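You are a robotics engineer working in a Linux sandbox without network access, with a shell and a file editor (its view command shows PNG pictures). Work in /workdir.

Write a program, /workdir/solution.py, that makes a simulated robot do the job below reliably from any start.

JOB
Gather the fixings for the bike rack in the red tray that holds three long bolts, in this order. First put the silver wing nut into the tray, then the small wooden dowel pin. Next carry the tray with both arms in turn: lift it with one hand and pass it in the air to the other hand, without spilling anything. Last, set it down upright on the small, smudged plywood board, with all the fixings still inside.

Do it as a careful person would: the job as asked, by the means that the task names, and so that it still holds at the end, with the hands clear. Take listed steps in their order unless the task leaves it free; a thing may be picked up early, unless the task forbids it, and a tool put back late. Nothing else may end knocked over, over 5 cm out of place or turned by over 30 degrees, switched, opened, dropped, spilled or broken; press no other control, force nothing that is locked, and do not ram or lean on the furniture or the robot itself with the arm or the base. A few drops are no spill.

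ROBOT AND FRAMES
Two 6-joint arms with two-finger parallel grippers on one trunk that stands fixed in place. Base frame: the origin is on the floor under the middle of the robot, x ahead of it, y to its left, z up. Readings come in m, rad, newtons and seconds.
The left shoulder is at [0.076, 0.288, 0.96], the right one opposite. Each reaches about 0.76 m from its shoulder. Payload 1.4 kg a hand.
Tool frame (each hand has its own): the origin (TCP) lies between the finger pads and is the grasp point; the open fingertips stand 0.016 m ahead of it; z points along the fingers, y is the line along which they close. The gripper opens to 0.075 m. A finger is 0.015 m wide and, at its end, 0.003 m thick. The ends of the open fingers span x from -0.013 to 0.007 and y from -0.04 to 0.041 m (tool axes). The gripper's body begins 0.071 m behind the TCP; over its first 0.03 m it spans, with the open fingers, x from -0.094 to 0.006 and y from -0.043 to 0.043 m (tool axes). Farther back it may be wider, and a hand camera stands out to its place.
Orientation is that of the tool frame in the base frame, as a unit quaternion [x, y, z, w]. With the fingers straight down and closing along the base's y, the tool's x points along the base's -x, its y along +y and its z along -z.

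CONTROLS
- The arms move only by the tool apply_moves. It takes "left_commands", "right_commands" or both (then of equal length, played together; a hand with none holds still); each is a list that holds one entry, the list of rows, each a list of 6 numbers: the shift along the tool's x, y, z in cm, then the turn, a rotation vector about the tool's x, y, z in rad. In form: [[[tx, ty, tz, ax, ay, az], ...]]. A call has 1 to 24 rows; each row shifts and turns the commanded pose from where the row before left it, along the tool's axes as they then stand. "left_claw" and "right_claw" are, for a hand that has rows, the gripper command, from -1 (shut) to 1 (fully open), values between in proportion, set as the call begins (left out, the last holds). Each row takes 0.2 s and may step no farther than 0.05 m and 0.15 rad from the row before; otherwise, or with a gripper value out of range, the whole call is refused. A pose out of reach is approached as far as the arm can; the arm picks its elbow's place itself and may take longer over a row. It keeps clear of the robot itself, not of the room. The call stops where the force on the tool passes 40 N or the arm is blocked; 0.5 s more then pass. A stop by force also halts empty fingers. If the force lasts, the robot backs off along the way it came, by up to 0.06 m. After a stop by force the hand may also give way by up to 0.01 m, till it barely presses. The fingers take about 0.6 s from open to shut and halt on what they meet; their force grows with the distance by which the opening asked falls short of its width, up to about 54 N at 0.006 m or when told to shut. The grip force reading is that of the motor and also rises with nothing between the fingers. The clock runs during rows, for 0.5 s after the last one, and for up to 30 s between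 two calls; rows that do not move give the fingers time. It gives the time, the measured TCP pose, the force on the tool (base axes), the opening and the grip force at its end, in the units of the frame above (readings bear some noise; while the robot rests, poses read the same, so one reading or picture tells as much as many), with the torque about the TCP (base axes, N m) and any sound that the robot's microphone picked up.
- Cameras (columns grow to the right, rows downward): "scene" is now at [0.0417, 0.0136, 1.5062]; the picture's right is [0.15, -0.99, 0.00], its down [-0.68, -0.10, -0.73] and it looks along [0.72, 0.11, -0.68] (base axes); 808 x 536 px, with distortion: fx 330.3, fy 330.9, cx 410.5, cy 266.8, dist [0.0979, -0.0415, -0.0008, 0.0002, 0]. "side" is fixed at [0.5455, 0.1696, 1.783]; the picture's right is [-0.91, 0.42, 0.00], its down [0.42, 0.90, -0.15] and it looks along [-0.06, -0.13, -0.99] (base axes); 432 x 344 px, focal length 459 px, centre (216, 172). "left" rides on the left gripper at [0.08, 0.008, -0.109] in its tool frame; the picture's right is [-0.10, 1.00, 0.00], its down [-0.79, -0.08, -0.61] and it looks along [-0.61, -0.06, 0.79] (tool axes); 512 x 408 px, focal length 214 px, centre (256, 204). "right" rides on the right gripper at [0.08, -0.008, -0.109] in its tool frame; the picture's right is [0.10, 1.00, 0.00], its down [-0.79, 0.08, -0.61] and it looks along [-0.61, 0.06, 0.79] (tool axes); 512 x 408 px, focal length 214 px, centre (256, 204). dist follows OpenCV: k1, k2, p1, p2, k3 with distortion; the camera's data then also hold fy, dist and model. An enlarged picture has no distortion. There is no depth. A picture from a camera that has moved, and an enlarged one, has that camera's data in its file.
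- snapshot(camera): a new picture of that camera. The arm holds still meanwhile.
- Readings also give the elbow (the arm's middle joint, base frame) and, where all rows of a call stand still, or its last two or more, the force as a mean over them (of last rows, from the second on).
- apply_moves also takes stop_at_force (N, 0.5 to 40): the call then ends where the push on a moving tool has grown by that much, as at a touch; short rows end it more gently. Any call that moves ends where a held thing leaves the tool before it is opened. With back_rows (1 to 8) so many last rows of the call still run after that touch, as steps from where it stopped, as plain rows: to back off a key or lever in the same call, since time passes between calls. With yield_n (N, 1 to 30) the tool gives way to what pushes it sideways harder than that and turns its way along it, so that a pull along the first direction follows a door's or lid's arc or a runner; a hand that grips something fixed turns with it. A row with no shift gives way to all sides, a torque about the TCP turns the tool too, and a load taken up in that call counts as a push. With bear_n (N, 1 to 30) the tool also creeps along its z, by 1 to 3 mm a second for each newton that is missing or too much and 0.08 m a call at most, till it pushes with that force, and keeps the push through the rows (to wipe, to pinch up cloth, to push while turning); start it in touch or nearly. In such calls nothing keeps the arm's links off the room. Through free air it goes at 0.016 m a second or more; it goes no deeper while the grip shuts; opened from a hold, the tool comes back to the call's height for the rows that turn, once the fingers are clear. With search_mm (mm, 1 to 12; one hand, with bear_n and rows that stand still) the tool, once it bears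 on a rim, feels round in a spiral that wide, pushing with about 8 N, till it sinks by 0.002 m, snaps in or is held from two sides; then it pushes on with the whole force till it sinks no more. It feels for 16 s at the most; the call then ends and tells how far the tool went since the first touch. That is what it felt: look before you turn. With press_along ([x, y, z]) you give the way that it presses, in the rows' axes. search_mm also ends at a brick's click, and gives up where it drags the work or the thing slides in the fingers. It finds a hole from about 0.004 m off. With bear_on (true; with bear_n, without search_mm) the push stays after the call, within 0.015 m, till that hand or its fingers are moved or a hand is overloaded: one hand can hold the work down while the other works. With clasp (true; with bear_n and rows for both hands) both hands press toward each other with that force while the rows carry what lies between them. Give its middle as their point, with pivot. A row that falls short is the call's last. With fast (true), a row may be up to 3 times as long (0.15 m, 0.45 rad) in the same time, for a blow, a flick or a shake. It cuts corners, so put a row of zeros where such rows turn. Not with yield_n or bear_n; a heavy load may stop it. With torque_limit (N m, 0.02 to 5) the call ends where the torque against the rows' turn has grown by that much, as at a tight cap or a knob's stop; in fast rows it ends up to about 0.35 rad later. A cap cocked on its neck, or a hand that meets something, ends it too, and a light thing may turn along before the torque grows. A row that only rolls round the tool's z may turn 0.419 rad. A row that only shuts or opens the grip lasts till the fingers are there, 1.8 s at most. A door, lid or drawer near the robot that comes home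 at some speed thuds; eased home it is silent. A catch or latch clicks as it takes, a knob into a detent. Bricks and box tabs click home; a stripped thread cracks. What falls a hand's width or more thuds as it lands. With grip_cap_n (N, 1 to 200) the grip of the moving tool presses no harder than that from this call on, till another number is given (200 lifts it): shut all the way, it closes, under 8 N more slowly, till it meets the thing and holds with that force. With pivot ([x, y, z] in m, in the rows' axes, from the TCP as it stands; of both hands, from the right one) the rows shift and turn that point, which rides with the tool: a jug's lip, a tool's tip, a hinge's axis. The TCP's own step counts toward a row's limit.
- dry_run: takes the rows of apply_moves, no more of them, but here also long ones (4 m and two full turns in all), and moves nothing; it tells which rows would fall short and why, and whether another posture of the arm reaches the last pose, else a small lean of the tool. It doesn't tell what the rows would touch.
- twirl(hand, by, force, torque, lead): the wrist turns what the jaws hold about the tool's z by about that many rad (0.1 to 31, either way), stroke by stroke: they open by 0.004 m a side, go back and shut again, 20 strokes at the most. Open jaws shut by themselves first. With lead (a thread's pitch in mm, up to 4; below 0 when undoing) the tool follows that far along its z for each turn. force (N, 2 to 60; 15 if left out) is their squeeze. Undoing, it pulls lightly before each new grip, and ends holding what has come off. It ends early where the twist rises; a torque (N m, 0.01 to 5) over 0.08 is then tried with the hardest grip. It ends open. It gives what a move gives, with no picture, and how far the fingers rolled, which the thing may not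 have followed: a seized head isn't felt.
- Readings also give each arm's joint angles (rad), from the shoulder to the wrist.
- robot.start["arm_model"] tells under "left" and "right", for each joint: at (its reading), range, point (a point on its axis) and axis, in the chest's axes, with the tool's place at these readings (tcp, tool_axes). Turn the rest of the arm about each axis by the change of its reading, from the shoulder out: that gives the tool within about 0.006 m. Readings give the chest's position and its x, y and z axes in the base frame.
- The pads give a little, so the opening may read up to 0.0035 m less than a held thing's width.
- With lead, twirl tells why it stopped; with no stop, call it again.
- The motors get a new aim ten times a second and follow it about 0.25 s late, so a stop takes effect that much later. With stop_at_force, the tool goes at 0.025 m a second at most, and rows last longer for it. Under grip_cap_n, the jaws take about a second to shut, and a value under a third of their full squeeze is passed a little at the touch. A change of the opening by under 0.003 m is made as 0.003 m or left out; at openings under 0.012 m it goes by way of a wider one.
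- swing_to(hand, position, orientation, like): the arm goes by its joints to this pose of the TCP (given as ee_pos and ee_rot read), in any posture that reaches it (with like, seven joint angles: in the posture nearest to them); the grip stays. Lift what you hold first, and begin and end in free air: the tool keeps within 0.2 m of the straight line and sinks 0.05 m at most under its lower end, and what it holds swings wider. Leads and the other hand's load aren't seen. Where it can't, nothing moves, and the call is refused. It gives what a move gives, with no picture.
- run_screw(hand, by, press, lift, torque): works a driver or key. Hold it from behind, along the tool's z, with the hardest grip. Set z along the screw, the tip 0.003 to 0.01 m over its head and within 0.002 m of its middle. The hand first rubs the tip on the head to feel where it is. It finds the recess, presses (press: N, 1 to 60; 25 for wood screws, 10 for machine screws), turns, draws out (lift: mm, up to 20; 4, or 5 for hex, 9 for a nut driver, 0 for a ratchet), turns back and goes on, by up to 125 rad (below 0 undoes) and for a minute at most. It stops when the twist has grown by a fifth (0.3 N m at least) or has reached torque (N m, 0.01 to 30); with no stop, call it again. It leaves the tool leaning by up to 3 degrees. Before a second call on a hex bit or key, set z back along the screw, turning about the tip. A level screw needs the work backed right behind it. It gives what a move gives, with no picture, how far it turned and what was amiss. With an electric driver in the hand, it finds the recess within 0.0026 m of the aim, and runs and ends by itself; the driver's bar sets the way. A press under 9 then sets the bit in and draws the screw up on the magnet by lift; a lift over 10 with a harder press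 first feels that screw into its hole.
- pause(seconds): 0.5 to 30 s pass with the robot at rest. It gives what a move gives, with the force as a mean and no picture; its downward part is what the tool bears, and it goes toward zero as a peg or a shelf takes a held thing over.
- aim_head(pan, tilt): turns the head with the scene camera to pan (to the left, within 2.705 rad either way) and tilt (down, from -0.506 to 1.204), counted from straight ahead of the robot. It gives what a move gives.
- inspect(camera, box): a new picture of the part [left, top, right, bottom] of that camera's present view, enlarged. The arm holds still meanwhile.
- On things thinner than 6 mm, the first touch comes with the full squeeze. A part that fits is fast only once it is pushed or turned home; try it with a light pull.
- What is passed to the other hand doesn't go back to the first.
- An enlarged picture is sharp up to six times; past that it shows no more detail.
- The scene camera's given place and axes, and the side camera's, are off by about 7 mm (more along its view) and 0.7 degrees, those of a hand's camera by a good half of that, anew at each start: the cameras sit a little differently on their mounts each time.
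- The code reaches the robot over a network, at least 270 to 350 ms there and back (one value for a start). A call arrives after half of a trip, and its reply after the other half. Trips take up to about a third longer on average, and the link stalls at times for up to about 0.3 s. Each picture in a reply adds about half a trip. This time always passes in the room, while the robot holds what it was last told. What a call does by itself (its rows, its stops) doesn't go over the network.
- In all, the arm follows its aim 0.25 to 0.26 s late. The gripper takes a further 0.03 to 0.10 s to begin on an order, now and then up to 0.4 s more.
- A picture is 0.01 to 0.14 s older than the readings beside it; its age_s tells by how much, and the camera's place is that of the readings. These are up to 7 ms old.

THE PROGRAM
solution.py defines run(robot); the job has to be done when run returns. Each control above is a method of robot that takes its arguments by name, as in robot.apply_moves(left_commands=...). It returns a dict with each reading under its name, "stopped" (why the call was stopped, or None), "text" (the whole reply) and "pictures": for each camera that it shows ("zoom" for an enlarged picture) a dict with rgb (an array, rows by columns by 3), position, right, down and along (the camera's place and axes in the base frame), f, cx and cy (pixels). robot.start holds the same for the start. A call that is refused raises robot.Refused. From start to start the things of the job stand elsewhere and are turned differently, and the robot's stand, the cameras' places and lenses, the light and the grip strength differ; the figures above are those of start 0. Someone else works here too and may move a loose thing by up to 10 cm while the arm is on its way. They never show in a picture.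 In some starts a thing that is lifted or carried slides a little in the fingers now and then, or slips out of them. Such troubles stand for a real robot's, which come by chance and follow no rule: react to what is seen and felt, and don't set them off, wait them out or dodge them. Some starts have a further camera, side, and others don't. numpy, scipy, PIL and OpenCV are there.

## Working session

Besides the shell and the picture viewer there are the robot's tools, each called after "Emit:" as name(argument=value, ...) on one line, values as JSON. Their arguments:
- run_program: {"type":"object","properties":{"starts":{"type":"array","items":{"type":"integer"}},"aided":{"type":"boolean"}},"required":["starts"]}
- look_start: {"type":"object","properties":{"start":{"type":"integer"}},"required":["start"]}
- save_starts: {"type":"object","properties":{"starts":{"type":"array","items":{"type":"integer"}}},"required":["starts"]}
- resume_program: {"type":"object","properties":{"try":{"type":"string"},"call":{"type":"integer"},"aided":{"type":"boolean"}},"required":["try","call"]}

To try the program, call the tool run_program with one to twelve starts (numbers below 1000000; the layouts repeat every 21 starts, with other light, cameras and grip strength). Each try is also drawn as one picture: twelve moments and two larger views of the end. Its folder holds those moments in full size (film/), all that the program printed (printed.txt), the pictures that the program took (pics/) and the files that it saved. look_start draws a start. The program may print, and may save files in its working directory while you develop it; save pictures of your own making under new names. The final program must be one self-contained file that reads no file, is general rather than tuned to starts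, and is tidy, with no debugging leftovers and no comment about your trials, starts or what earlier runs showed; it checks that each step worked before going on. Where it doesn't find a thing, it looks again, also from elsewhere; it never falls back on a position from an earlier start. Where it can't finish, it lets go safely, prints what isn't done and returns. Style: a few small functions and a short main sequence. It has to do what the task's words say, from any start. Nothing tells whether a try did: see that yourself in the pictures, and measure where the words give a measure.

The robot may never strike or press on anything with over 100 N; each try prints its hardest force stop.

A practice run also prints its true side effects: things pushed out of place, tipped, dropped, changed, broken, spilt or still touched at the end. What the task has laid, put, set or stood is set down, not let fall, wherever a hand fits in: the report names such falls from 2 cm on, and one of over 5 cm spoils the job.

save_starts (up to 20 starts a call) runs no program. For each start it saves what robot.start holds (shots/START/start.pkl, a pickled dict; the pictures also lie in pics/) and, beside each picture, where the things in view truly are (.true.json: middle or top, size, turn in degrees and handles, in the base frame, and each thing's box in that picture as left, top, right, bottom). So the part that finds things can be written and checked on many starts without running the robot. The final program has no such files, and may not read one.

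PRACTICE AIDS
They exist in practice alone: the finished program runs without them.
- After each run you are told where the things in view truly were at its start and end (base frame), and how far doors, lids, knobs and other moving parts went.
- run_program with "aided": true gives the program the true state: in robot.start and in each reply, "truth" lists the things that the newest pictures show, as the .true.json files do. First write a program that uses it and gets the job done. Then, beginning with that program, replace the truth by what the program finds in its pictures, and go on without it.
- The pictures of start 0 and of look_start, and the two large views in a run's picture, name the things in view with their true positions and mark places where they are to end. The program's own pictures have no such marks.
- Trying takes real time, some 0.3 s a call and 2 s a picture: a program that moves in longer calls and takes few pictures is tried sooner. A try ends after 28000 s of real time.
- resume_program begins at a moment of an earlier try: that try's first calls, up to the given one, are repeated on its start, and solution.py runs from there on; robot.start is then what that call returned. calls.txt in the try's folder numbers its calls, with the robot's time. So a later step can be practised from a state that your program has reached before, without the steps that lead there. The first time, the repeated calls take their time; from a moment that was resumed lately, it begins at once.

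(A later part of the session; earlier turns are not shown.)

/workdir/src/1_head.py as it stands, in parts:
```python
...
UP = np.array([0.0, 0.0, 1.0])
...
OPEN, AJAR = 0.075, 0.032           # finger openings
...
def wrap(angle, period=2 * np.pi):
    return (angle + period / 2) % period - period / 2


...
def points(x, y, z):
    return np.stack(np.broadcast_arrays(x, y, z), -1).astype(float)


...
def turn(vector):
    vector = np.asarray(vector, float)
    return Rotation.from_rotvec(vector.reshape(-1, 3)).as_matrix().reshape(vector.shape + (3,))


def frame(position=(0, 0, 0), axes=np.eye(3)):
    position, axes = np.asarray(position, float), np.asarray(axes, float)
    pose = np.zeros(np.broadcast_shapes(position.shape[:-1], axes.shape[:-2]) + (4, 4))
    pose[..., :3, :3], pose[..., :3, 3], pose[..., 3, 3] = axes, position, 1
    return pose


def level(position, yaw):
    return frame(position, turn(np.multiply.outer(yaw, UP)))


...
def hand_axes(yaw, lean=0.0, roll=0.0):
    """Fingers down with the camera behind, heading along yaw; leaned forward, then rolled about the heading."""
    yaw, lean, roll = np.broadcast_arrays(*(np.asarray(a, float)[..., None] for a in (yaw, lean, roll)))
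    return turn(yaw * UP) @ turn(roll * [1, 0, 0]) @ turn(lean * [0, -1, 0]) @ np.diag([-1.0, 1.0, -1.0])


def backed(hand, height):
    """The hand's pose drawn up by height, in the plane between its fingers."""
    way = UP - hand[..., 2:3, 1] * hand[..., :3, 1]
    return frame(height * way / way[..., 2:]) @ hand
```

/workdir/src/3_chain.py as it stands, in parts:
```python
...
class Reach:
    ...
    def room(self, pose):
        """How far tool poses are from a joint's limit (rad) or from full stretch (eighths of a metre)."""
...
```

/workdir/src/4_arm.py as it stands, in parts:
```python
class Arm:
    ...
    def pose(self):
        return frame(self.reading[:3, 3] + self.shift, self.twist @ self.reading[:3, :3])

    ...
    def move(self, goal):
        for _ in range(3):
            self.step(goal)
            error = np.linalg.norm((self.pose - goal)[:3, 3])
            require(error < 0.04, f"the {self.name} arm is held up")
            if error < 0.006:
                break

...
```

```bash
cd /workdir; cat src/1_head.py src/2_vision.py src/3_chain.py
```

```text
"""Put the wing nut and the dowel pin into the red tray, hand the tray over in the air, set it on the board.

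The head camera finds things on the bench. Each hand then looks for itself, since its readings are some
millimetres and degrees off, and goes down in small steps till it arrives or feels a touch.
"""
from dataclasses import dataclass

import cv2
import numpy as np
from scipy.optimize import least_squares
from scipy.spatial.transform import Rotation

UP = np.array([0.0, 0.0, 1.0])
BENCH = 0.762                       # height of the bench top
WORK_MIDDLE, WORK_HALF = np.array([0.56, 0.0, BENCH]), np.array([0.23, 0.49])
HOVER = 0.09                        # a hand looks and travels this far over its goal
CARRY = 0.06                        # the tray travels this far over the bench
OPEN, AJAR = 0.075, 0.032           # finger openings
TRIES = 5


class Setback(Exception):
    """A step did not work."""


def require(condition, complaint):
    if not condition:
        raise Setback(complaint)


# ---------------------------------------------------------------- geometry

def unit(v):
    return v / np.linalg.norm(v, axis=-1, keepdims=True)


def dot(a, b):
    return np.sum(a * b, axis=-1)


def wrap(angle, period=2 * np.pi):
    return (angle + period / 2) % period - period / 2


def grid(*axes):
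    """All combinations of the given values, one flat array per axis."""
    return [a.ravel() for a in np.meshgrid(*axes, indexing="ij")]


def points(x, y, z):
    return np.stack(np.broadcast_arrays(x, y, z), -1).astype(float)


def mirrored(quarter):
    """The points with their mirror images in x and y."""
    return np.unique(np.vstack([np.multiply(quarter, [x, y, 1]) for x in (1, -1) for y in (1, -1)]), axis=0)


def rectangle(length, width, z, count):
    along = (np.arange(count) + 0.5) / count / 2
    return mirrored(np.r_[points(length * along, width / 2, z), points(length / 2, width * along, z)])


def rounded(length, width, z, radius):
    arc = np.linspace(0, np.pi / 2, 4)
    return mirrored(points(length / 2 - radius * (1 - np.cos(arc)), width / 2 - radius * (1 - np.sin(arc)), z))


def turn(vector):
    vector = np.asarray(vector, float)
    return Rotation.from_rotvec(vector.reshape(-1, 3)).as_matrix().reshape(vector.shape + (3,))


def frame(position=(0, 0, 0), axes=np.eye(3)):
    position, axes = np.asarray(position, float), np.asarray(axes, float)
    pose = np.zeros(np.broadcast_shapes(position.shape[:-1], axes.shape[:-2]) + (4, 4))
    pose[..., :3, :3], pose[..., :3, 3], pose[..., 3, 3] = axes, position, 1
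    return pose


def level(position, yaw):
    return frame(position, turn(np.multiply.outer(yaw, UP)))


def carry(pose, local):
    return local @ np.swapaxes(pose[..., :3, :3], -1, -2) + pose[..., None, :3, 3]


def yaw_of(pose):
    return np.arctan2(pose[1, 0], pose[0, 0])


def tilt_of(pose):
    return np.arccos(min(pose[2, 2], 1.0))


def apart(a, b):
    """Level distance between two poses."""
    return np.linalg.norm((a - b)[:2, 3])


def hand_axes(yaw, lean=0.0, roll=0.0):
    """Fingers down with the camera behind, heading along yaw; leaned forward, then rolled about the heading."""
    yaw, lean, roll = np.broadcast_arrays(*(np.asarray(a, float)[..., None] for a in (yaw, lean, roll)))
    return turn(yaw * UP) @ turn(roll * [1, 0, 0]) @ turn(lean * [0, -1, 0]) @ np.diag([-1.0, 1.0, -1.0])


def backed(hand, height):
    """The hand's pose drawn up by height, in the plane between its fingers."""
    way = UP - hand[..., 2:3, 1] * hand[..., :3, 1]
    return frame(height * way / way[..., 2:]) @ hand


# ---------------------------------------------------------------- seeing

@dataclass(eq=False)
class Kind:
    """How a kind of thing looks."""
    name: str
    size: tuple         # length, width, height
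    tone: tuple         # weights of log R, G and B under which it stands out from what is round it
    contrast: float     # by how much it does
    step: float         # grid on which to search for it
    on: np.ndarray      # points on it
    off: np.ndarray     # points beside it


def finger_outline(margin):
    """Points round a fingertip as its own camera sees it, margin (mm) outside its edge."""
    back = np.array([2.0, 5.0, 10.0])
    return np.r_[points([-1.5, -3, -5, -8], -1.5 - margin, 0), points(margin, [-0.7, 0, 0.7], 0),
                 points(-back, 1.2 + 0.8 * back + margin * (0.8 + 0.22 * back), 0)] / 1000


TRAY = Kind("red tray", (0.166, 0.116, 0.04), (1, -1, 0), 0.5, 0.008,
            rectangle(0.145, 0.095, 0.033, 3), rectangle(0.2, 0.15, 0.025, 3))
BOARD = Kind("plywood board", (0.14, 0.09, 0.018), (-1, 1.3, 0), 0.18, 0.005,
             np.r_[rectangle(0.136, 0.086, 0.018, 2), rectangle(0.126, 0.076, 0.018, 3)],
             np.r_[rectangle(0.144, 0.094, 0.018, 2), rectangle(0.154, 0.104, 0.018, 3)])
NUT = Kind("wing nut", (0.038, 0.012, 0.019), (-1, 0, 0.9), 0.15, 0.002,
           mirrored(points([4.6, 2, 0, 9, 13, 16, 17.5], [2, 4.6, 5, 0, 0, 0, 0], [10, 10, 9.5, 13, 16, 17.5, 18])) / 1000,
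           mirrored(points([0, 11, 18, 24, 28], [12, 9, 7, 0, 4], [8, 12, 16, 18, 18])) / 1000)
DOWEL = Kind("dowel pin", (0.04, 0.01, 0.01), (0, 1.5, -0.5), 0.3, 0.002,
             mirrored(points([0, 6, 12, 17], [0, 2, 0, 2], 7)) / 1000,
             mirrored(points([0, 14, 24, 28], [8, 8, 2, 0], 6)) / 1000)
FINGER = Kind("fingertip", (0.015, 0.003, 0.016), (-1, 0, 0), 0.6, 0.0006,
              np.r_[finger_outline(-0.4), finger_outline(-1)], np.r_[finger_outline(0.4), finger_outline(1.2)])
FINGER_TIP = np.array([0.006, 0.0388, 0.0145])      # of the open hand, in the tool frame
TRAY_HULL = np.r_[rounded(0.1665, 0.1165, 0.0395, 0.011), rounded(0.1665, 0.1165, 0.0375, 0.011),
                  rounded(0.1485, 0.0985, 0.0005, 0.0075)]
HALF_TURN = np.arange(0, np.pi, np.pi / 15)


class View:
    """A picture and where it was taken from; correction moves the camera."""

    def __init__(self, picture, correction=np.eye(4)):
        axes = Rotation.from_matrix(np.array([picture["right"], picture["down"], picture["along"]]).T)
        self.picture, self.correction = picture, correction
        self.pose = correction @ frame(picture["position"], axes.as_matrix())
        f, cx, cy = picture["f"], picture["cx"] - 0.5, picture["cy"] - 0.5
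        self.matrix = np.array([[f, 0, cx], [0, f, cy], [0, 0, 1]]) @ np.linalg.inv(self.pose)[:3]
        self.log = np.log(cv2.GaussianBlur(picture["rgb"].astype(np.float32), (0, 0), 0.8) + 4)

    def moved(self, correction):
        return View(self.picture, correction @ self.correction)

    def pixel(self, spots):
        seen = spots @ self.matrix[:, :3].T + self.matrix[:, 3]
        return seen[..., :2] / np.maximum(seen[..., 2:], 1e-3)

    def tone(self, weights):
        return self.log @ np.float32(weights)

    def from_above(self, image, middle, half, step):
        """The image on a level grid round middle; x runs down the rows, y along them."""
        count = np.round(np.broadcast_to(half, 2) / step).astype(int)
        x, y, z = middle - np.r_[count * step, 0]
        warp = self.matrix @ np.array([[0, step, x], [step, 0, y], [0, 0, z], [0, 0, 1]])
        return cv2.warpPerspective(image, warp, (2 * count[::-1] + 1).tolist(), borderMode=cv2.BORDER_REPLICATE,
                                   flags=cv2.INTER_LINEAR | cv2.WARP_INVERSE_MAP)


def match(view, kind, middle, half, step, yaws):
    """How well the kind's pattern fits the picture (1 at best), for each yaw and each place of a level grid."""
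    image, scores = view.tone(kind.tone) / kind.contrast, []
    for pose in level(middle, yaws):
        on, off = (np.array([view.from_above(image, spot, half, step) for spot in carry(pose, spots)])
                   for spots in (kind.on, kind.off))
        ground = np.sort(off, 0)[len(off) // 2]
        stray = np.clip(np.maximum(off - ground - 0.15, (ground - off) / 3 - 0.3), 0, 1)
        scores.append(np.clip(on - ground, -1, 1).mean(0) - 1.5 * stray.mean(0))
    return np.array(scores)


def search(view, kind, middle, half, allowed=1.0, yaws=HALF_TURN):
    """Score and pose of the best match on the level of middle, within half of it: first coarsely, then finely."""
    step = kind.step
    for softness in (1e-9, 0.02):
        scores = match(view, kind, middle, half, step, yaws) * allowed
        weights = np.exp((scores.ravel() - scores.max()) / softness)
        if softness < 1e-6:
            weights = np.arange(scores.size) == scores.argmax()
        x, y = (step * (np.arange(count) - count // 2) for count in scores.shape[1:])
        yaw, x, y = np.average(grid(yaws, x, y), 1, weights)
        middle, yaws = middle + [x, y, 0], yaw + (yaws - yaws.mean()) / 7
        half, step, allowed = 2.5 * step, step / 4, 1.0
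    return scores.max(), level(middle, yaw)


def tray_mask(view):
    """1 on red, -1 off it, and not a number where the robot's dark grey hides things."""
    redness = view.tone(TRAY.tone)
    red = np.clip((redness - np.clip(np.percentile(redness, 30), 0.15, 0.5) - 0.42) / 0.3, -1, 1)
    red[(view.tone((1, 0, -1)) < 0.7) & (view.log[..., 0] < np.percentile(view.log[..., 0], 70) - 0.5)] = np.nan
    return red


def tray_outline(view, pose):
    """Points of the tray, about evenly spaced, that form its outline in this view."""
    corners = TRAY_HULL[cv2.convexHull(np.float32(view.pixel(carry(pose, TRAY_HULL))), returnPoints=False)[:, 0]]
    return np.vstack([np.linspace(a, b, int(np.linalg.norm(b - a) / 0.004) + 1, endpoint=False)
                      for a, b in zip(corners, np.roll(corners, -1, 0))])


def fit_tray(view, pose, pivot, shift, tilt):
    """Move the tray's pose till its outline lies on the red region's edge; give the share that fits and the pose.

    The pose is thought to be off by about shift, and by about tilt round pivot.
    """
    def moved(x):
        return frame(pivot + x[:3] * shift, turn(x[3:] * tilt)) @ frame(-pivot) @ pose

    def misfit(x):
        return np.r_[dot(view.pixel(carry(moved(x), spots[seen])) - edge, outward[seen]) * 4 / reach, x / 2]

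    red, x = tray_mask(view), np.zeros(6)
    millimetre = 0.001 * view.picture["f"] / np.linalg.norm((view.pose - pose)[:3, 3])
    for reach in millimetre * np.array([30, 30, 20, 14, 10, 7, 5, 4, 4]):
        spots = tray_outline(view, moved(x))
        outline = view.pixel(carry(moved(x), spots))
        outward = unit(np.roll(outline, -1, 0) - outline)[:, ::-1] * [1, -1]
        across = outline[:, None] + np.linspace(-reach, reach, 41)[:, None] * outward[:, None]
        offset = reach * cv2.remap(red, np.float32(across), None, cv2.INTER_LINEAR, borderValue=np.nan).mean(1)
        seen = np.abs(offset) < max(0.8 * reach, 8 * millimetre)
        edge = outline[seen] + offset[seen, None] * outward[seen]
        x = least_squares(misfit, x, loss="cauchy" if reach < 12 * millimetre else "soft_l1").x
    return np.mean(np.abs(offset) < 1.5 * millimetre), moved(x)


# ---------------------------------------------------------------- moving

def angle_about(axis, a, b):
    return np.arctan2(dot(axis, np.cross(a, b)), dot(a, b) - dot(a, axis) * dot(b, axis))


class Reach:
    """Closed-form inverse kinematics of one arm, from the robot's model of it."""

    def __init__(self, model, chest):
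        joints = [0, 1, 3, 4, 5, 6]
        self.rest, self.limits = np.array(model["at"])[joints], np.array(model["range"])[joints]
        self.points, self.axes = np.array(model["point"])[joints] + chest, unit(np.array(model["axis"])[joints])
        self.tool = frame(np.add(model["tcp"], chest), Rotation.from_matrix(np.array(model["tool_axes"]).T).as_matrix())
        self.wrist = self.points[5] + self.axes[5] * dot(self.points[4] - self.points[5], self.axes[5])
        self.base = self.points[0]

    def room(self, pose):
        """How far tool poses are from a joint's limit (rad) or from full stretch (eighths of a metre)."""
        moved = pose @ np.linalg.inv(self.tool)
        axes = moved[..., :3, :3]
        wrist = axes @ self.wrist + moved[..., :3, 3] - self.base
        ahead = np.cross(self.axes[1], UP)
        q1 = angle_about(self.axes[0], ahead, wrist)
        first = turn(q1[..., None] * self.axes[0])
        pitch_axis, roll_axis = first @ self.axes[1], axes @ self.axes[5]
        side = np.sign(dot(np.cross(self.axes[1], self.axes[5]), self.axes[4]))
        yaw_axis = side * unit(np.cross(pitch_axis, roll_axis))
        pitch = angle_about(pitch_axis, first @ self.axes[4], yaw_axis)
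        q5 = angle_about(yaw_axis, turn(pitch[..., None] * pitch_axis) @ first @ self.axes[5], roll_axis)
        q6 = angle_about(roll_axis, yaw_axis, axes @ self.axes[4])
        shoulder, elbow, fourth, centre = (complex(dot(p - self.base, ahead), p[2] - self.base[2])
                                           for p in (*self.points[1:4], self.wrist))
        goal = np.hypot(wrist[..., 0], wrist[..., 1]) + 1j * wrist[..., 2]
        goal = goal - (centre - fourth) * np.exp(-1j * pitch) - shoulder
        upper, fore = elbow - shoulder, fourth - elbow
        bend = np.arccos(np.clip((abs(goal) ** 2 - abs(upper) ** 2 - abs(fore) ** 2) / (2 * abs(upper * fore)), -1, 1))
        q2 = np.angle(upper * (abs(upper) + abs(fore) * np.exp(-1j * bend)) / goal)
        q3 = bend + np.angle(fore / upper)
        joints = wrap(self.rest + np.stack([q1, q2, q3, pitch - q2 - q3, q5, q6], -1))
        room = np.minimum(joints - self.limits[:, 0], self.limits[:, 1] - joints).min(-1)
        return np.minimum(room, 8 * (abs(upper) + abs(fore) - abs(goal)))

    def arc(self, start, goal, shares):
        """Poses at these shares of the way from start to goal, swinging round the shoulder."""
        ends = []
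        for pose in (start, goal):
            yaw, roll, pitch = Rotation.from_matrix(pose[:3, :3] @ hand_axes(0)).as_euler("ZXY")
            x, y, z = pose[:3, 3] - self.base
            ends.append([np.arctan2(y, x), np.hypot(x, y), z, wrap(yaw - np.arctan2(y, x)), -pitch, roll])
        bearing, radius, z, yaw, lean, roll = (ends[0] + np.outer(shares, np.subtract(ends[1], ends[0]))).T
        return frame(self.base + points(radius * np.cos(bearing), radius * np.sin(bearing), z),
                     hand_axes(bearing + yaw, lean, roll))


def rows_between(poses):
    steps = np.linalg.inv(poses[:-1]) @ poses[1:]
    return np.c_[100 * steps[:, :3, 3], Rotation.from_matrix(steps[:, :3, :3]).as_rotvec()]
```

```bash
cd /workdir; cat src/4_arm.py src/5_cell.py
```

```text
class Arm:
    """One arm. Its poses are the readings, corrected by what its camera and its touches have shown."""

    def __init__(self, robot, name, side):
        self.robot, self.name, self.side, self.reply = robot, name, side, robot.start
        self.reach = Reach(robot.start["arm_model"][name], np.array(robot.start["chest position"]))
        self.shift, self.twist = np.zeros(3), np.eye(3)     # from the reading to the true pose
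        self.mount = None       # how far the camera sits from its given place
        self.load = None        # the kind of thing held
        self.hold = None        # the hand's pose in the frame of that thing
        self.taken_at = None    # the hand's pose when it took it

    @property
    def reading(self):
        return frame(self.reply[self.name + "_ee_pos"], Rotation.from_quat(self.reply[self.name + "_ee_rot"]).as_matrix())

    @property
    def pose(self):
        return frame(self.reading[:3, 3] + self.shift, self.twist @ self.reading[:3, :3])

    @property
    def opening(self):
        return self.reply[self.name + "_opening"]

    def as_read(self, pose):
        return frame(pose[..., :3, 3] - self.shift, self.twist.T @ pose[..., :3, :3])

    def room(self, poses):
        return self.reach.room(self.as_read(poses))

    def send(self, rows, **options):
        self.reply = self.robot.apply_moves(**{self.name + "_commands": [np.asarray(rows, float).tolist()]}, **options)
        if self.load and self.opening < 0.0008:
            lost, self.load = self.load, None
            raise Setback(f"the {lost.name} slipped out of the {self.name} hand")
        require(not self.reply["stopped"], f"the {self.name} arm stopped: {self.reply['stopped']}")

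    def grip(self, opening):
        self.load = None
        self.send([[0] * 6], **{self.name + "_claw": 2 * opening / OPEN - 1})

    def step(self, goal):
        """One smooth move from the measured pose toward goal; the joints' friction may leave it short."""
        ends = self.reading, self.as_read(goal)
        rows = rows_between(self.reach.arc(*ends, np.linspace(0, 1, 11)))
        effort = max(np.linalg.norm(rows[:, :3], axis=1).max() / 4.5, np.linalg.norm(rows[:, 3:], axis=1).max() / 0.14)
        time = np.linspace(0, 1, int(effort * (30 if self.load is TRAY else 16)) + 2)
        rows = rows_between(self.reach.arc(*ends, time ** 2 * (3 - 2 * time)))
        for part in np.array_split(rows, (len(rows) + 23) // 24):
            self.send(part)

    def move(self, goal):
        for _ in range(3):
            self.step(goal)
            error = np.linalg.norm((self.pose - goal)[:3, 3])
            require(error < 0.04, f"the {self.name} arm is held up")
            if error < 0.006:
                break

    def lower(self, goal, start, beyond=0.0, give=0.007):
        """Step down from start over goal to beyond under it, unless the hand is held back by give on the way.

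        Gives the height over goal at which it ends, no longer pressing.
        """
        self.step(backed(goal, start))
        height, lost = self.pose[2, 3] - goal[2, 3], 0.0
        while height > 0.0015 - beyond and lost < give:
            aim = max(height - 0.005, -beyond)
            self.step(backed(goal, aim))
            height = self.pose[2, 3] - goal[2, 3]
            lost = max(lost + height - aim - 0.0005, 0.0)
        if lost >= give:
            self.step(frame((lost + 0.002) * UP) @ self.pose)
        return height

    def rise(self, height):
        if self.pose[2, 3] < height - 0.01:
            self.move(backed(self.pose, height - self.pose[2, 3]))

    def park(self):
        """Go up and aside, out of the head camera's view of the bench."""
        aside = frame([0.3, 0.52 * self.side, 1.0], hand_axes(0.6 * self.side, 0.3))
        if apart(self.pose, aside) > 0.05:
            self.rise(BENCH + HOVER)
            self.move(aside)

    def look(self):
        picture = self.robot.snapshot(camera=self.name)["pictures"][self.name]
        return View(picture, self.pose @ frame(self.mount) @ np.linalg.inv(self.reading))

    def find_mount(self):
        """Work out from the open fingertips where the camera sits; if they don't show well, try elsewhere."""
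        self.grip(OPEN)
        for x, y in ((0.34, 0.3), (0.42, 0.22), (0.42, 0.34), (0.46, 0.14), (None, None)):
            picture = self.robot.inspect(camera=self.name, box=[156, 90, 356, 250])["pictures"]["zoom"]
            view, flip = View(picture, np.linalg.inv(self.reading)), np.diag([1, -1, 1, 1])
            (score, one), (other_score, other) = (search(v, FINGER, FINGER_TIP, 0.012, yaws=np.zeros(1))
                                                  for v in (view, view.moved(flip)))
            one, other, camera = one[:3, 3], (flip @ other)[:3, 3], view.pose[:3, 3]
            if min(score, other_score) > 0.7 and abs(one[0] - other[0]) < 0.0015:
                scale = 2 * FINGER_TIP[1] / (one[1] - other[1])
                self.mount = FINGER_TIP * [1, 0, 1] + scale * (camera - (one + other) / 2) - camera
                return
            require(x, f"the {self.name} camera doesn't show its fingertips")
            self.move(frame([x, y * self.side, 0.95], hand_axes(0, 0.2)))

    def align(self, tray):
        """Correct the readings by where the hand's camera sees the tray, whose pose is known."""
        share, seen = fit_tray(self.look(), tray, self.pose[:3, 3], 0.015, 0.07)
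        true = tray @ np.linalg.inv(seen) @ self.pose
        shift, twist = (true - self.reading)[:3, 3], true[:3, :3] @ self.reading[:3, :3].T
        require(share > 0.25 and np.linalg.norm(shift) < 0.05 and Rotation.from_matrix(twist).magnitude() < 0.22,
                f"the {self.name} camera doesn't see the tray where it was")
        self.shift, self.twist = shift, twist


class Cell:
    """The robot and what it knows of the bench."""

    def __init__(self, robot):
        self.robot = robot
        self.arms = [Arm(robot, "left", 1), Arm(robot, "right", -1)]
        self.place = {}         # pose of each thing, at the middle of its underside
        self.eyes = {}          # whole view of each fixed camera
        self.depth_fix = None   # how the head camera is off along its view
        self.overview = self.bare = self.contents = None
        self.before = {}        # the tray's contents before each fixing went in
        self.receiver = None    # the arm to which the tray has been passed

    def zoom(self, middle, half, camera="scene"):
        if camera not in self.eyes:
            self.eyes[camera] = View(self.robot.snapshot(camera=camera)["pictures"][camera])
        corners = self.eyes[camera].pixel(middle + mirrored([[*np.broadcast_to(half, 2), 0]]))
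        corners = np.clip(corners, 0, self.eyes[camera].log.shape[1::-1])
        box = np.r_[corners.min(0), corners.max(0)].astype(int).tolist()
        view = View(self.robot.inspect(camera=camera, box=box)["pictures"]["zoom"])
        return view.moved(self.depth_fix) if camera == "scene" and self.depth_fix is not None else view

    def survey(self):
        """With the arms aside, see where the bench is bare, where the tray stands and what is in it."""
        for arm in self.arms:
            arm.park()
        self.overview = self.zoom(WORK_MIDDLE, WORK_HALF + 0.03)
        hue = self.overview.tone((-1, 1, 0))
        usual = np.percentile(self.overview.from_above(hue, WORK_MIDDLE, WORK_HALF / 2, 0.004), 45)
        self.bare = cv2.blur(np.float32(np.abs(hue - usual) < 0.07), (45, 45))
        rough = self.find(TRAY)
        view = self.zoom(rough[:3, 3] + 0.02 * UP, 0.13)
        share, tray = fit_tray(view, rough, rough[:3, 3], 0.02, np.array([0.02, 0.02, 0.1]))
        require(share > 0.5, "the tray doesn't show as standing upright")
        self.contents = tray_contents(view, tray)
        if self.depth_fix is None:
            self.depth_fix = frame(view.pose[:3, 2] * (BENCH - tray[2, 3]) / view.pose[2, 2])
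            self.overview, tray = self.overview.moved(self.depth_fix), self.depth_fix @ tray
        base = BENCH + (BOARD.size[2] if self.receiver and tray[2, 3] > BENCH + BOARD.size[2] / 2 else 0)
        ray = (tray - view.pose)[:3, 3]
        self.place[TRAY] = level(tray[:3, 3] + ray * (base - tray[2, 3]) / ray[2], yaw_of(tray))

    def looks(self, kind):
        """Ever more thorough rounds of looking, each a list of views with the middle and half size of their zones."""
        def zones(rows, columns):
            half = WORK_HALF / [rows, columns]
            x, y = grid(np.arange(1 - rows, rows, 2), np.arange(1 - columns, columns, 2))
            return [(middle, half + 0.005) for middle in WORK_MIDDLE + points(x * half[0], y * half[1], 0)]

        def zoomed(rows, columns, camera="scene"):
            return [(self.zoom(middle, half + kind.size[0] / 2, camera), middle, half) for middle, half in zones(rows, columns)]

        def from_hand(middle, half):
            arm = self.arms[int(middle[1] < 0)]
            self.arms[int(middle[1] >= 0)].park()
            arm.move(frame([min(middle[0] - 0.05, 0.47), middle[1], 0.93], hand_axes(0, 0.15)))
            return arm.look(), middle, half

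        yield zoomed(1, 2) if kind in (NUT, DOWEL) else [(self.overview, WORK_MIDDLE, WORK_HALF)]
        yield zoomed(2, 4)
        if "side" in self.robot.start["pictures"]:
            yield zoomed(1, 2, "side")
        views = [from_hand(*zone) for zone in zones(2, 4)]
        for arm in self.arms:
            arm.park()
        yield views

    def spot(self, kind, views):
        """The pose of the best match in a round of looking, or None if there is no good one."""
        found = []
        for view, middle, half in views:
            on_bench = self.overview.from_above(self.bare, middle, half, kind.step) > 0.4
            found.append(search(view, kind, middle, half, on_bench if kind in (NUT, DOWEL) else 1.0))
        score, pose = max(found, key=lambda entry: entry[0])
        return pose if score > 0.68 else None

    def find(self, kind):
        for views in self.looks(kind):
            pose = self.spot(kind, views)
            if pose is not None:
                self.place[kind] = pose
                return pose
        raise Setback(f"the {kind.name} is nowhere to be seen")

    def glance(self, kind):
        """One look for a thing that may be hidden or gone; tells whether it was seen."""
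        pose = self.spot(kind, next(self.looks(kind)))
        if pose is not None:
            self.place[kind] = pose
        return pose is not None

    def sight(self, arm, kind, within):
        """Locate a fixing anew with the hand's camera."""
        score, pose = search(arm.look(), kind, self.place[kind][:3, 3], within)
        require(score > 0.6, f"the {kind.name} is no longer where it was")
        self.place[kind] = pose

    def watch(self, arm):
        """See with the head camera where the carried tray is, and so how it sits in the hand."""
        guess = arm.pose @ np.linalg.inv(arm.hold)
        view = self.zoom(guess[:3, 3] + 0.02 * UP, 0.14)
        share, tray = fit_tray(view, guess, arm.pose[:3, 3], np.array([0.012, 0.012, 0.006]), 0.12)
        if share > 0.25:
            arm.hold = np.linalg.inv(tray) @ arm.pose
        self.place[TRAY] = arm.pose @ np.linalg.inv(arm.hold)
        return self.place[TRAY]


def tray_contents(view, tray):
    """Map of what isn't red on the tray's floor, in square millimetres."""
    red = np.nan_to_num(tray_mask(view), nan=-1)
    middle = carry(tray, np.array([0.012 * UP]))[0]
    local = view.moved(np.linalg.inv(level(middle, wrap(yaw_of(tray), np.pi))))
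    return np.uint8(local.from_above(red, np.zeros(3), (0.066, 0.041), 0.001) < 0)
```

```bash
cd /workdir; cat src/6_plan.py src/7_job.py; cat dev/hook.py build.sh
```

```text
# ---------------------------------------------------------------- planning

def hand_points():
    """Points on the edges of the fingers, a little open, and on the camera, in the tool frame."""
    back = np.linspace(0, 1, 10)
    edges = [points(x, side * (AJAR / 2 + thick * (0.003 + 0.025 * back)), 0.015 - 0.076 * back)
             for x in (0.006, -0.006 - 0.088 * back) for side in (1, -1) for thick in (0, 1)]
    return np.vstack(edges + [points(*grid([0.076, 0.1], [-0.02, 0, 0.02], [-0.132, -0.108]))])


HAND = hand_points()
PINCH = np.array([0.001, 0.0, 0.012])       # where the fingertips hold a small thing, in the tool frame
DRAFT = 0.17                                # outward slope of the tray's walls


def clearance(cell, hands, ignore):
    """Least distance of each hand pose from the things on the bench; the tray counts as its walls."""
    spots, gap = carry(hands, HAND), np.full(len(hands), np.inf)
    for kind, pose in cell.place.items():
        if kind not in ignore:
            local = carry(np.linalg.inv(pose), spots)
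            beside = (np.abs(local[..., :2]) - np.array(kind.size[:2]) / 2).max(-1)
            if kind is TRAY:
                beside = np.abs(beside + 0.004) - 0.004
            gap = np.minimum(gap, np.maximum(beside, local[..., 2] - kind.size[2]).min(1))
    return gap


def cheapest(cell, arm, hands, cost, height, ignore):
    """Cost and index of the best of some hand poses that are clear of things and in reach, also from height over them."""
    room = np.minimum(arm.room(hands), arm.room(backed(hands, height)))
    usable = np.flatnonzero(room > 0.06)
    gap = clearance(cell, hands[usable], ignore)
    total = np.full(len(hands), np.inf)
    total[usable] = (cost[usable] + (np.maximum(0.2 - room[usable], 0) / 0.08) ** 2
                     + np.where(gap > 0, (np.maximum(0.016 - gap, 0) / 0.004) ** 2, np.inf))
    return total.min(), total.argmin()


def plan_pinch(cell, arm, kind, spots, yaw, freedom, spot_cost=0.0):
    """Cost and hand pose for fingertips down at one of the spots, heading along yaw within about freedom."""
    spot, askew, lean, roll = grid(np.arange(len(spots)), np.radians(np.arange(-180, 180, 10)),
                                   np.linspace(0, 0.75, 11), np.linspace(-0.32, 0.32, 9))
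    axes = hand_axes(yaw + askew, lean, roll)
    offset = -axes @ PINCH
    offset[:, 2] = -(axes @ (HAND * [1, 0.4, 1]).T)[:, 2].min(1)
    hands, askew = frame(spots[spot] + offset, axes), np.abs(wrap(askew, np.pi))
    cost = np.where(askew < 2 * freedom, (askew / freedom) ** 2, np.inf) + (lean / 0.5) ** 2 + (roll / 0.16) ** 2
    cost, best = cheapest(cell, arm, hands, cost + (spot_cost + np.zeros(len(spots)))[spot], HOVER, [kind])
    return cost, hands[best]


def plan_pick(cell, arm, kind):
    return plan_pinch(cell, arm, kind, cell.place[kind][None, :3, 3], yaw_of(cell.place[kind]), 0.28)


def plan_release(cell, arm, kind):
    """Aim for a groove between the bolts, in the part of the tray that is kept for this fixing."""
    tray = level(cell.place[TRAY][:3, 3], wrap(yaw_of(cell.place[TRAY]), np.pi))
    spots = carry(tray, points([0.02, -0.02, 0], 0.014 if kind is NUT else -0.014, 0.004))
    return plan_pinch(cell, arm, kind, spots, yaw_of(tray), 1.0)


def wall_grips(arm, wall, lean, slide=0.0):
    """Hand poses, in the tray's frame, that grip a wall with the tray toward the other arm; odd walls are short."""
    spot = points(slide, arm.side * np.where(wall % 2, 0.079, 0.054), 0.034)
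    return level(np.zeros(3), wall * np.pi / 2) @ frame(spot, hand_axes(0, lean, -arm.side * DRAFT))


def plan_lift(cell, arm, walls=range(4)):
    """Cost, wall and hand pose for lifting the tray; a short wall leaves the hands more room for passing it."""
    wall, lean, slide = grid(walls, np.linspace(0.5, 0.9, 9), np.linspace(-0.02, 0.02, 5))
    hands = cell.place[TRAY] @ wall_grips(arm, wall, lean, slide)
    cost = 3 * (1 - wall % 2) + ((lean - 0.6) / 0.2) ** 2 + (slide / 0.008) ** 2
    cost, best = cheapest(cell, arm, hands, cost, CARRY + 0.015, [TRAY])
    return cost, wall[best], hands[best]


def plan_landing(cell, arm, hold):
    """Cost and pose of the tray on the middle of the board, in line with it as far as the arm allows."""
    askew = np.radians(np.arange(-180, 180, 5))
    trays = level(cell.place[BOARD][:3, 3] + BOARD.size[2] * UP, yaw_of(cell.place[BOARD]) + askew)
    swing = np.arccos(np.clip(dot((trays @ hold)[:, :3, 1], arm.pose[:3, 1]), -1, 1))
    cost, best = cheapest(cell, arm, trays @ hold, np.abs(wrap(askew, np.pi)) / 0.08 + swing, CARRY, [TRAY])
    return cost, trays[best]


def plan_taking(cell, arm, wall):
    """Hand pose on the carried tray, clear of the other arm and leaning so that the board can be reached."""
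    holds = wall_grips(arm, np.array(wall), np.linspace(0.3, 0.8, 6))
    costs = [plan_landing(cell, arm, hold)[0] + ((lean - 0.6) / 0.2) ** 2 for hold, lean in zip(holds, np.linspace(0.3, 0.8, 6))]
    for index in np.argsort(costs):
        hand = cell.place[TRAY] @ holds[index]
        if np.isfinite(costs[index]) and arm.room(np.array([hand, backed(hand, HOVER)])).min() > 0.12:
            closer = frame([0, -0.015 * arm.side, 0]) @ hand
            rows = rows_between(np.array([arm.reading, arm.as_read(backed(hand, HOVER)), arm.as_read(closer)]))
            if "fall short" not in cell.robot.dry_run(**{arm.name + "_commands": [rows.tolist()]})["text"]:
                return hand
    raise Setback(f"the {arm.name} hand can't take the tray over")


# ---------------------------------------------------------------- the steps of the job

def planned(plan, complaint):
    require(np.isfinite(plan[0]), complaint)
    return plan[-1]


def take(arm, kind, pose, least, most):
    """Shut the fingers on a thing that lies at pose, and check by the opening that they have it."""
    arm.grip(0.0)
    require(least < arm.opening < most, f"the {arm.name} hand missed the {kind.name}")
    arm.hold, arm.taken_at = np.linalg.inv(pose) @ arm.pose, arm.pose


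def release(arm):
    arm.grip(AJAR if arm.load is TRAY else arm.opening + 0.012)
    arm.rise(arm.pose[2, 3] + 0.06)


def pick(cell, arm, kind):
    """Pick a fixing off the bench; the first touch tells its true height, and the hand aims again if that was off."""
    complaint = f"the {kind.name} is out of reach"
    arm.grip(AJAR)
    arm.move(backed(planned(plan_pick(cell, arm, kind), complaint), HOVER))
    cell.sight(arm, kind, 0.045)
    hand = planned(plan_pick(cell, arm, kind), complaint)
    arm.move(backed(hand, HOVER))
    for _ in range(3):
        arm.move(backed(hand, 0.04))
        before = cell.place[kind]
        cell.sight(arm, kind, 0.025)
        hand = frame((cell.place[kind] - before)[:3, 3]) @ hand
        height = arm.lower(hand, 0.018, beyond=0.025)
        arm.shift[2] -= height
        if abs(height) < 0.003:
            break
    take(arm, kind, cell.place[kind], 0.004, 0.02)
    arm.load = kind
    arm.rise(hand[2, 3] + HOVER)


def over_tray(cell, arm, kind):
    """Bring the hand over the tray and let it see the tray; gives the hand's pose for releasing a fixing there."""
    for look in (True, False):
        hand = planned(plan_release(cell, arm, kind), "the tray is out of reach")
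        arm.move(backed(hand, HOVER))
        if look:
            arm.align(cell.place[TRAY])
    return hand


def bring_nearer(cell, arm, kind):
    """Lay a fixing on bare bench toward the tray, for the other hand."""
    bare = cell.overview.from_above(cell.bare, WORK_MIDDLE, WORK_HALF, 0.02) > 0.97
    spots = WORK_MIDDLE + 0.02 * np.pad(np.argwhere(bare) - np.array(bare.shape) // 2, ((0, 0), (0, 1)))
    distance = np.linalg.norm(spots - [0.5, -0.06 * arm.side, BENCH], axis=1)
    near = np.argsort(distance)[:12]
    hand = planned(plan_pinch(cell, arm, kind, spots[near], 0.6 * arm.side, 1.0, distance[near] / 0.02), "no bare spot")
    arm.move(backed(hand, HOVER))
    arm.lower(hand, 0.025, beyond=0.025)
    release(arm)


def has_gone_in(cell, kind):
    """Whether the tray shows something that it didn't before the fixing was fetched."""
    new = cell.contents & ~cv2.dilate(cell.before.setdefault(kind, cell.contents), np.ones((3, 3)))
    return cv2.morphologyEx(new, cv2.MORPH_OPEN, np.ones((3, 3))).sum() > 30


def gather(cell, kind):
    """Put one fixing into the tray."""
    cell.survey()
    if has_gone_in(cell, kind) and not cell.glance(kind):
        return
    cell.find(BOARD)
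    cell.find(kind)
    if kind is NUT:
        cell.glance(DOWEL)
    plans = [(plan_pick(cell, arm, kind)[0], min(plan_release(cell, arm, kind)[0], 100)) for arm in cell.arms]
    best = np.argmin(np.sum(plans, 1))
    arm = cell.arms[best]
    if plans[best][1] == 100:
        pick(cell, arm, kind)
        bring_nearer(cell, arm, kind)
        raise Setback(f"the {kind.name} had to be brought within the other hand's reach")
    over_tray(cell, arm, kind)
    pick(cell, arm, kind)
    height = arm.lower(over_tray(cell, arm, kind), 0.025, beyond=0.015)
    require(height < 0.028, f"the {kind.name} didn't go down into the tray")
    release(arm)
    del cell.place[kind]
    cell.survey()
    require(has_gone_in(cell, kind) or not cell.glance(kind), f"the {kind.name} isn't in the tray")


def grip_wall(cell, arm, hand):
    """From over it, put the fingers round a wall of the tray and shut them."""
    arm.move(backed(hand, 0.055))
    arm.align(cell.place[TRAY])
    require(arm.lower(hand, 0.032) < 0.008, "the fingers didn't get round the tray's wall")
    take(arm, TRAY, cell.place[TRAY], 0.001, 0.012)


def lift_tray(cell, arm):
    """Lift the tray by a wall; gives that wall's number."""
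    arm.grip(AJAR)
    plan = plan_lift(cell, arm)
    arm.move(backed(planned(plan, "the tray is out of reach"), HOVER - 0.015))
    arm.align(cell.place[TRAY])
    grip_wall(cell, arm, planned(plan_lift(cell, arm, [plan[1]]), "the tray is out of reach"))
    arm.load = TRAY
    arm.move(frame((BENCH + CARRY - cell.place[TRAY][2, 3]) * UP) @ arm.pose)
    return plan[1]


def pass_tray(cell, giver, taker, wall):
    """Hold the tray level before the chest, and let the other hand take it by the opposite wall."""
    x = np.clip((cell.place[TRAY] + cell.place[BOARD])[0, 3] / 2, 0.5, 0.56)
    meeting = level([x, 0.0, BENCH + CARRY], -wall * np.pi / 2)
    for _ in range(3):
        giver.move(meeting @ giver.hold)
        if tilt_of(cell.watch(giver)) < 0.05:
            break
    taker.grip(AJAR)
    hand = plan_taking(cell, taker, wall)
    taker.move(backed(hand, HOVER))
    taker.align(cell.watch(giver))
    grip_wall(cell, taker, hand)
    giver.grip(AJAR)
    taker.load, cell.receiver = TRAY, taker
    giver.rise(giver.pose[2, 3] + 0.06)
    giver.park()


def land_tray(cell, arm):
    """Set the tray down on the board, guided by the head camera."""
    cell.glance(BOARD)
    for height in (CARRY - BOARD.size[2], 0.03, 0.03):
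        cell.watch(arm)
        goal = planned(plan_landing(cell, arm, arm.hold), "the board is out of reach")
        arm.move(frame(height * UP) @ goal @ arm.hold)
    cell.watch(arm)
    arm.lower(goal @ arm.hold, 0.012, beyond=0.03, give=0.013)
    release(arm)


def move_tray(cell):
    """Carry the tray to the board with both arms in turn; once passed, it stays with the hand that took it."""
    cell.survey()
    if cell.receiver:
        cell.glance(BOARD)
        lift_tray(cell, cell.receiver)
    else:
        cell.find(BOARD)
        giver, taker = sorted(cell.arms, key=lambda arm: plan_lift(cell, arm)[0])
        pass_tray(cell, giver, taker, lift_tray(cell, giver))
    land_tray(cell, cell.receiver)
    cell.survey()
    cell.glance(BOARD)
    require(cell.place[TRAY][2, 3] > BENCH + 0.01 and apart(cell.place[TRAY], cell.place[BOARD]) < 0.02,
            "the tray isn't on the middle of the board")


def let_go(cell):
    """Open the empty hand, put what the other holds back down, and draw both away."""
    for arm in sorted(cell.arms, key=lambda arm: arm.load is not None):
        try:
            if arm.load:
                arm.rise(arm.taken_at[2, 3] + CARRY)
                arm.move(backed(arm.taken_at, CARRY))
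                arm.lower(arm.taken_at, 0.02, beyond=0.09, give=0.013)
            arm.grip(max(arm.opening, AJAR))
            arm.rise(arm.pose[2, 3] + 0.05 * (arm.pose[2, 3] < 0.9))
            arm.park()
        except (Setback, cell.robot.Refused) as setback:
            print("While letting go:", setback)


def succeeds(cell, step, *things):
    for _ in range(TRIES):
        try:
            step(cell, *things)
            return True
        except (Setback, cell.robot.Refused) as setback:
            print("Setback:", setback)
            let_go(cell)
    return False


def prepare(cell):
    cell.robot.aim_head(pan=0.0, tilt=0.95)
    for arm in cell.arms:
        arm.find_mount()
        arm.park()


def run(robot):
    cell = Cell(robot)
    steps = [("cameras ready", prepare), ("wing nut in the tray", gather, NUT), ("dowel pin in the tray", gather, DOWEL),
             ("tray passed over and set on the board", move_tray)]
    for index, (_, *step) in enumerate(steps):
        if not succeeds(cell, *step):
            print("Not done:", "; ".join(name for name, *_ in steps[index:]))
            return
    print("Done.")


# ======== practice-only logging ========
import pickle as _pickle, traceback as _tb, time as _time
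_f=None; _T={}; _n=[0]; _store=[]
def _say(*a): print(*a,file=_f,flush=True)
def _mm(v): return np.round(1000*np.asarray(v),1).tolist()
def _dg(A): return np.round(np.degrees(Rotation.from_matrix(A[:3,:3]).as_rotvec()),1).tolist()
def _hand(P):
    y,r,p=np.degrees(Rotation.from_matrix(P[:3,:3]@hand_axes(0)).as_euler('ZXY')); return '%s y%.0f l%.0f r%.0f'%(np.round(P[:3,3],3).tolist(),y,-p,r)
class _Spy:
    def __init__(s,r): s._r=r; s.start=r.start; s.Refused=r.Refused; s.calls=0; s._truth(r.start)
    def _truth(s,r):
        for t in r.get('truth') or []:
            if t['name'] in('wing nut','dowel pin','bolt tray','rough plywood blank'):
                key=(t['centre'],t['yaw'],t['tilt'])
                if _T.get(t['name'])!=key: _say('      TRUTH',t['name'],*key)
                _T[t['name']]=key
    def __getattr__(s,name):
        def call(**k):
            r=getattr(s._r,name)(**k); s.calls+=1; s._truth(r)
            extra=[l for l in r['text'].split('\n') if not l.startswith(('time','left_','right_','chest','head')) and 'joints allow' not in l]
            if name in('apply_moves','dry_run') and (extra or r.get('stopped')): _say('   TEXT',name,r.get('stopped'),*extra)
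            return r
        return call
def _wrap(owner,name,after):
    fn=owner[name] if isinstance(owner,dict) else getattr(owner,name)
    def w(*a,**k):
        r=fn(*a,**k); after(r,*a,**k); return r
    if isinstance(owner,dict): owner[name]=w
    else: setattr(owner,name,w)
def _save(im,tag):
    _n[0]+=1; cv2.imwrite('dbg_%02d_%s.jpg'%(_n[0],tag),im); return _n[0]
def _fit(r,view,pose,pivot,shift,tilt):
    im=view.picture['rgb'][...,::-1].copy()
    for Q,c in((pose,(255,128,0)),(r[1],(0,255,0))): cv2.polylines(im,[np.int32(16*cv2.convexHull(np.float32(view.pixel(carry(Q,TRAY_HULL)))).clip(-3000,3000))],True,c,1,cv2.LINE_AA,4)
    _store.append(('fit',_n[0]+1,view.picture,view.correction,pose,pivot,shift,tilt,dict(_T)))
    _say('  FIT #%d share %.2f at %s yaw %.1f tilt %s moved %s %s'%(_save(im,'fit'),r[0],_mm(r[1][:3,3]),np.degrees(yaw_of(r[1])),np.degrees(r[1][:2,2]).round(1).tolist(),_mm((r[1]-pose)[:3,3]),_dg(r[1]@np.linalg.inv(pose))))
def _search(r,view,kind,middle,half,*a,**k):
    n=''
    if np.max(half)<.1 and kind is not FINGER:
        im=view.picture['rgb'][...,::-1].copy()
        for q in view.pixel(carry(r[1],kind.on)): cv2.circle(im,(int(q[0]),int(q[1])),0,(0,255,0),-1)
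        _store.append(('search',_n[0]+1,view.picture,view.correction,kind.name,middle,half,dict(_T))); n='#%d'%_save(im,'part')
    _say('  SEARCH',n,kind.name,'%.2f'%r[0],_mm(r[1][:3,3]),'yaw %.0f'%np.degrees(yaw_of(r[1])))
_g=globals()
_wrap(_g,'fit_tray',_fit); _wrap(_g,'search',_search)
_wrap(Arm,'step',lambda r,a,g:_say(' ',a.robot.calls,'t%.0f'%a.reply['time'],a.name[0],_hand(g),'err',_mm((a.pose-g)[:3,3]),_dg(a.pose@np.linalg.inv(g)),'room %.2f'%a.room(g),'op',a.opening,'F',a.reply[a.name+'_ft_force']))
_wrap(Arm,'grip',lambda r,a,o:_say(' ',a.robot.calls,'GRIP',a.name,o,'->',a.opening,a.reply[a.name+'_finger_force']))
_wrap(Arm,'lower',lambda r,a,*b,**k:_say('  LOWER',a.name,'ends at %.1f'%(1000*r)))
_wrap(Arm,'align',lambda r,a,t:_say('  ALIGN',a.name,_mm(a.shift),_dg(a.twist)))
_wrap(Arm,'find_mount',lambda r,a:_say('  MOUNT',a.name,_mm(a.mount)))
_wrap(_g,'has_gone_in',lambda r,c,k:_say('  GONE_IN',k.name,r,cv2.morphologyEx(c.contents&~cv2.dilate(c.before[k],np.ones((3,3))),cv2.MORPH_OPEN,np.ones((3,3))).sum()))
for _p in('plan_pick','plan_release','plan_lift'): _wrap(_g,_p,lambda r,c,a,*b,_p=_p:_say('  PLAN',_p,a.name,'%.1f'%r[0],_hand(r[-1])))
def _req(c,m):
    if not c: _say('!! SETBACK',m); raise Setback(m)
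require=_req
_run=run
def run(robot):
    global _f
    _f=open('trace.txt','w'); t0=_time.process_time(); spy=_Spy(robot)
    try: _run(spy)
    except Exception: _say(_tb.format_exc()); print(_tb.format_exc()[-1200:])
    _say('END calls',spy.calls,'cpu %.0f'%(_time.process_time()-t0)); _pickle.dump(_store,open('store.pkl','wb'))
#!/bin/sh
cd /workdir; cat src/[1-9]_*.py > final.py
if [ "$1" = clean ]; then cp final.py solution.py; else cat final.py dev/hook.py > solution.py; fi
python3 -c "import solution" && wc -l final.py
```

```bash
cd /workdir; python3 - <<'EOF'
import re
def sub(path, old, new):
    s=open(path).read(); assert s.count(old)==1, (path, old, s.count(old)); open(path,'w').write(s.replace(old,new))
sub('src/3_chain.py', '''            yaw, roll, pitch = Rotation.from_matrix(pose[:3, :3] @ hand_axes(0)).as_euler("ZXY")
            x, y, z = pose[:3, 3] - self.base
            ends.append([np.arctan2(y, x), np.hypot(x, y), z, wrap(yaw - np.arctan2(y, x)), -pitch, roll])
        bearing, radius, z, yaw, lean, roll = (ends[0] + np.outer(shares, np.subtract(ends[1], ends[0]))).T
        return frame(self.base + points(radius * np.cos(bearing), radius * np.sin(bearing), z),
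                     hand_axes(bearing + yaw, lean, roll))
''','''            x, y, z = pose[:3, 3] - self.base
            bearing = np.arctan2(y, x)
            angles = Rotation.from_matrix(turn(-bearing * UP) @ pose[:3, :3] @ hand_axes(0)).as_euler("YXZ")
            ends.append([bearing, np.hypot(x, y), z, *angles])
        bearing, radius, z, *angles = (ends[0] + np.outer(shares, np.subtract(ends[1], ends[0]))).T
        axes = Rotation.from_euler("YXZ", np.transpose(angles)).as_matrix() @ hand_axes(0)
        return level(self.base, bearing) @ frame(points(radius, 0, z), axes)
''')
sub('src/4_arm.py','''2 * opening / OPEN - 1}''','''min(2 * opening / OPEN - 1, 1.0)}''')
sub('src/4_arm.py','''        if self.pose[2, 3] < height - 0.01:
            self.move(backed(self.pose, height - self.pose[2, 3]))
''','''        """Draw the hand up to that height, or as far as it reaches."""
        poses = [backed(self.pose, lift) for lift in np.arange(height - self.pose[2, 3], 0.01, -0.005)]
        poses = [pose for pose in poses if self.room(pose) > 0.02]
        if poses:
            self.move(poses[0])
''')
sub('src/6_plan.py','''(lean / 0.5) ** 2 + (roll / 0.16) ** 2
''','''(lean / 0.5) ** 2 + (roll / 0.16) ** 2
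    cost += 0.5 * (1 - axes[:, :, 1] @ arm.pose[:3, 1])
''')
EOF
./build.sh
```

```text
853 final.py
```

Emit:
run_program(starts=[22], aided=true)

```text
start 22: the program ran to its end; ended at 254 s after 182 calls; force stops 0; side effects: none; picture: runs/012_start22/film.png
truly, at the start (base frame, m): wing nut middle [0.535, -0.02, 0.772], turned 59.0 degrees; bolt tray middle [0.56, 0.191, 0.782], turned 67.0 degrees; dowel pin middle [0.423, 0.243, 0.767], turned 57.0 degrees; rough plywood blank middle [0.594, -0.179, 0.771], turned -136.0 degrees; long bolt middle [0.535, 0.204, 0.773], turned 67.0 degrees; long bolt middle [0.559, 0.189, 0.773], turned -113.0 degrees; long bolt middle [0.587, 0.182, 0.773], turned 67.0 degrees
truly, at the end (base frame, m): wing nut middle [0.595, -0.165, 0.793], turned -15.0 degrees; bolt tray middle [0.601, -0.18, 0.8], turned 43.0 degrees; dowel pin middle [0.597, -0.203, 0.789], turned 44.0 degrees; rough plywood blank middle [0.594, -0.179, 0.771], turned -136.0 degrees; plywood strip middle [0.665, 0.583, 0.784], turned -90.0 degrees; plywood strip middle [0.665, 0.584, 0.769], turned -90.0 degrees
truly, parts that move: bench cupboard door turns from 0 (shut) to 105 (open) degrees: 0 at the start, 0 to 0 on the way, 0 at the end; top bench drawer slides from 0 (shut) to 400 (open) mm: 0 at the start, 0 to 0 on the way, 0 at the end
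Done.
```

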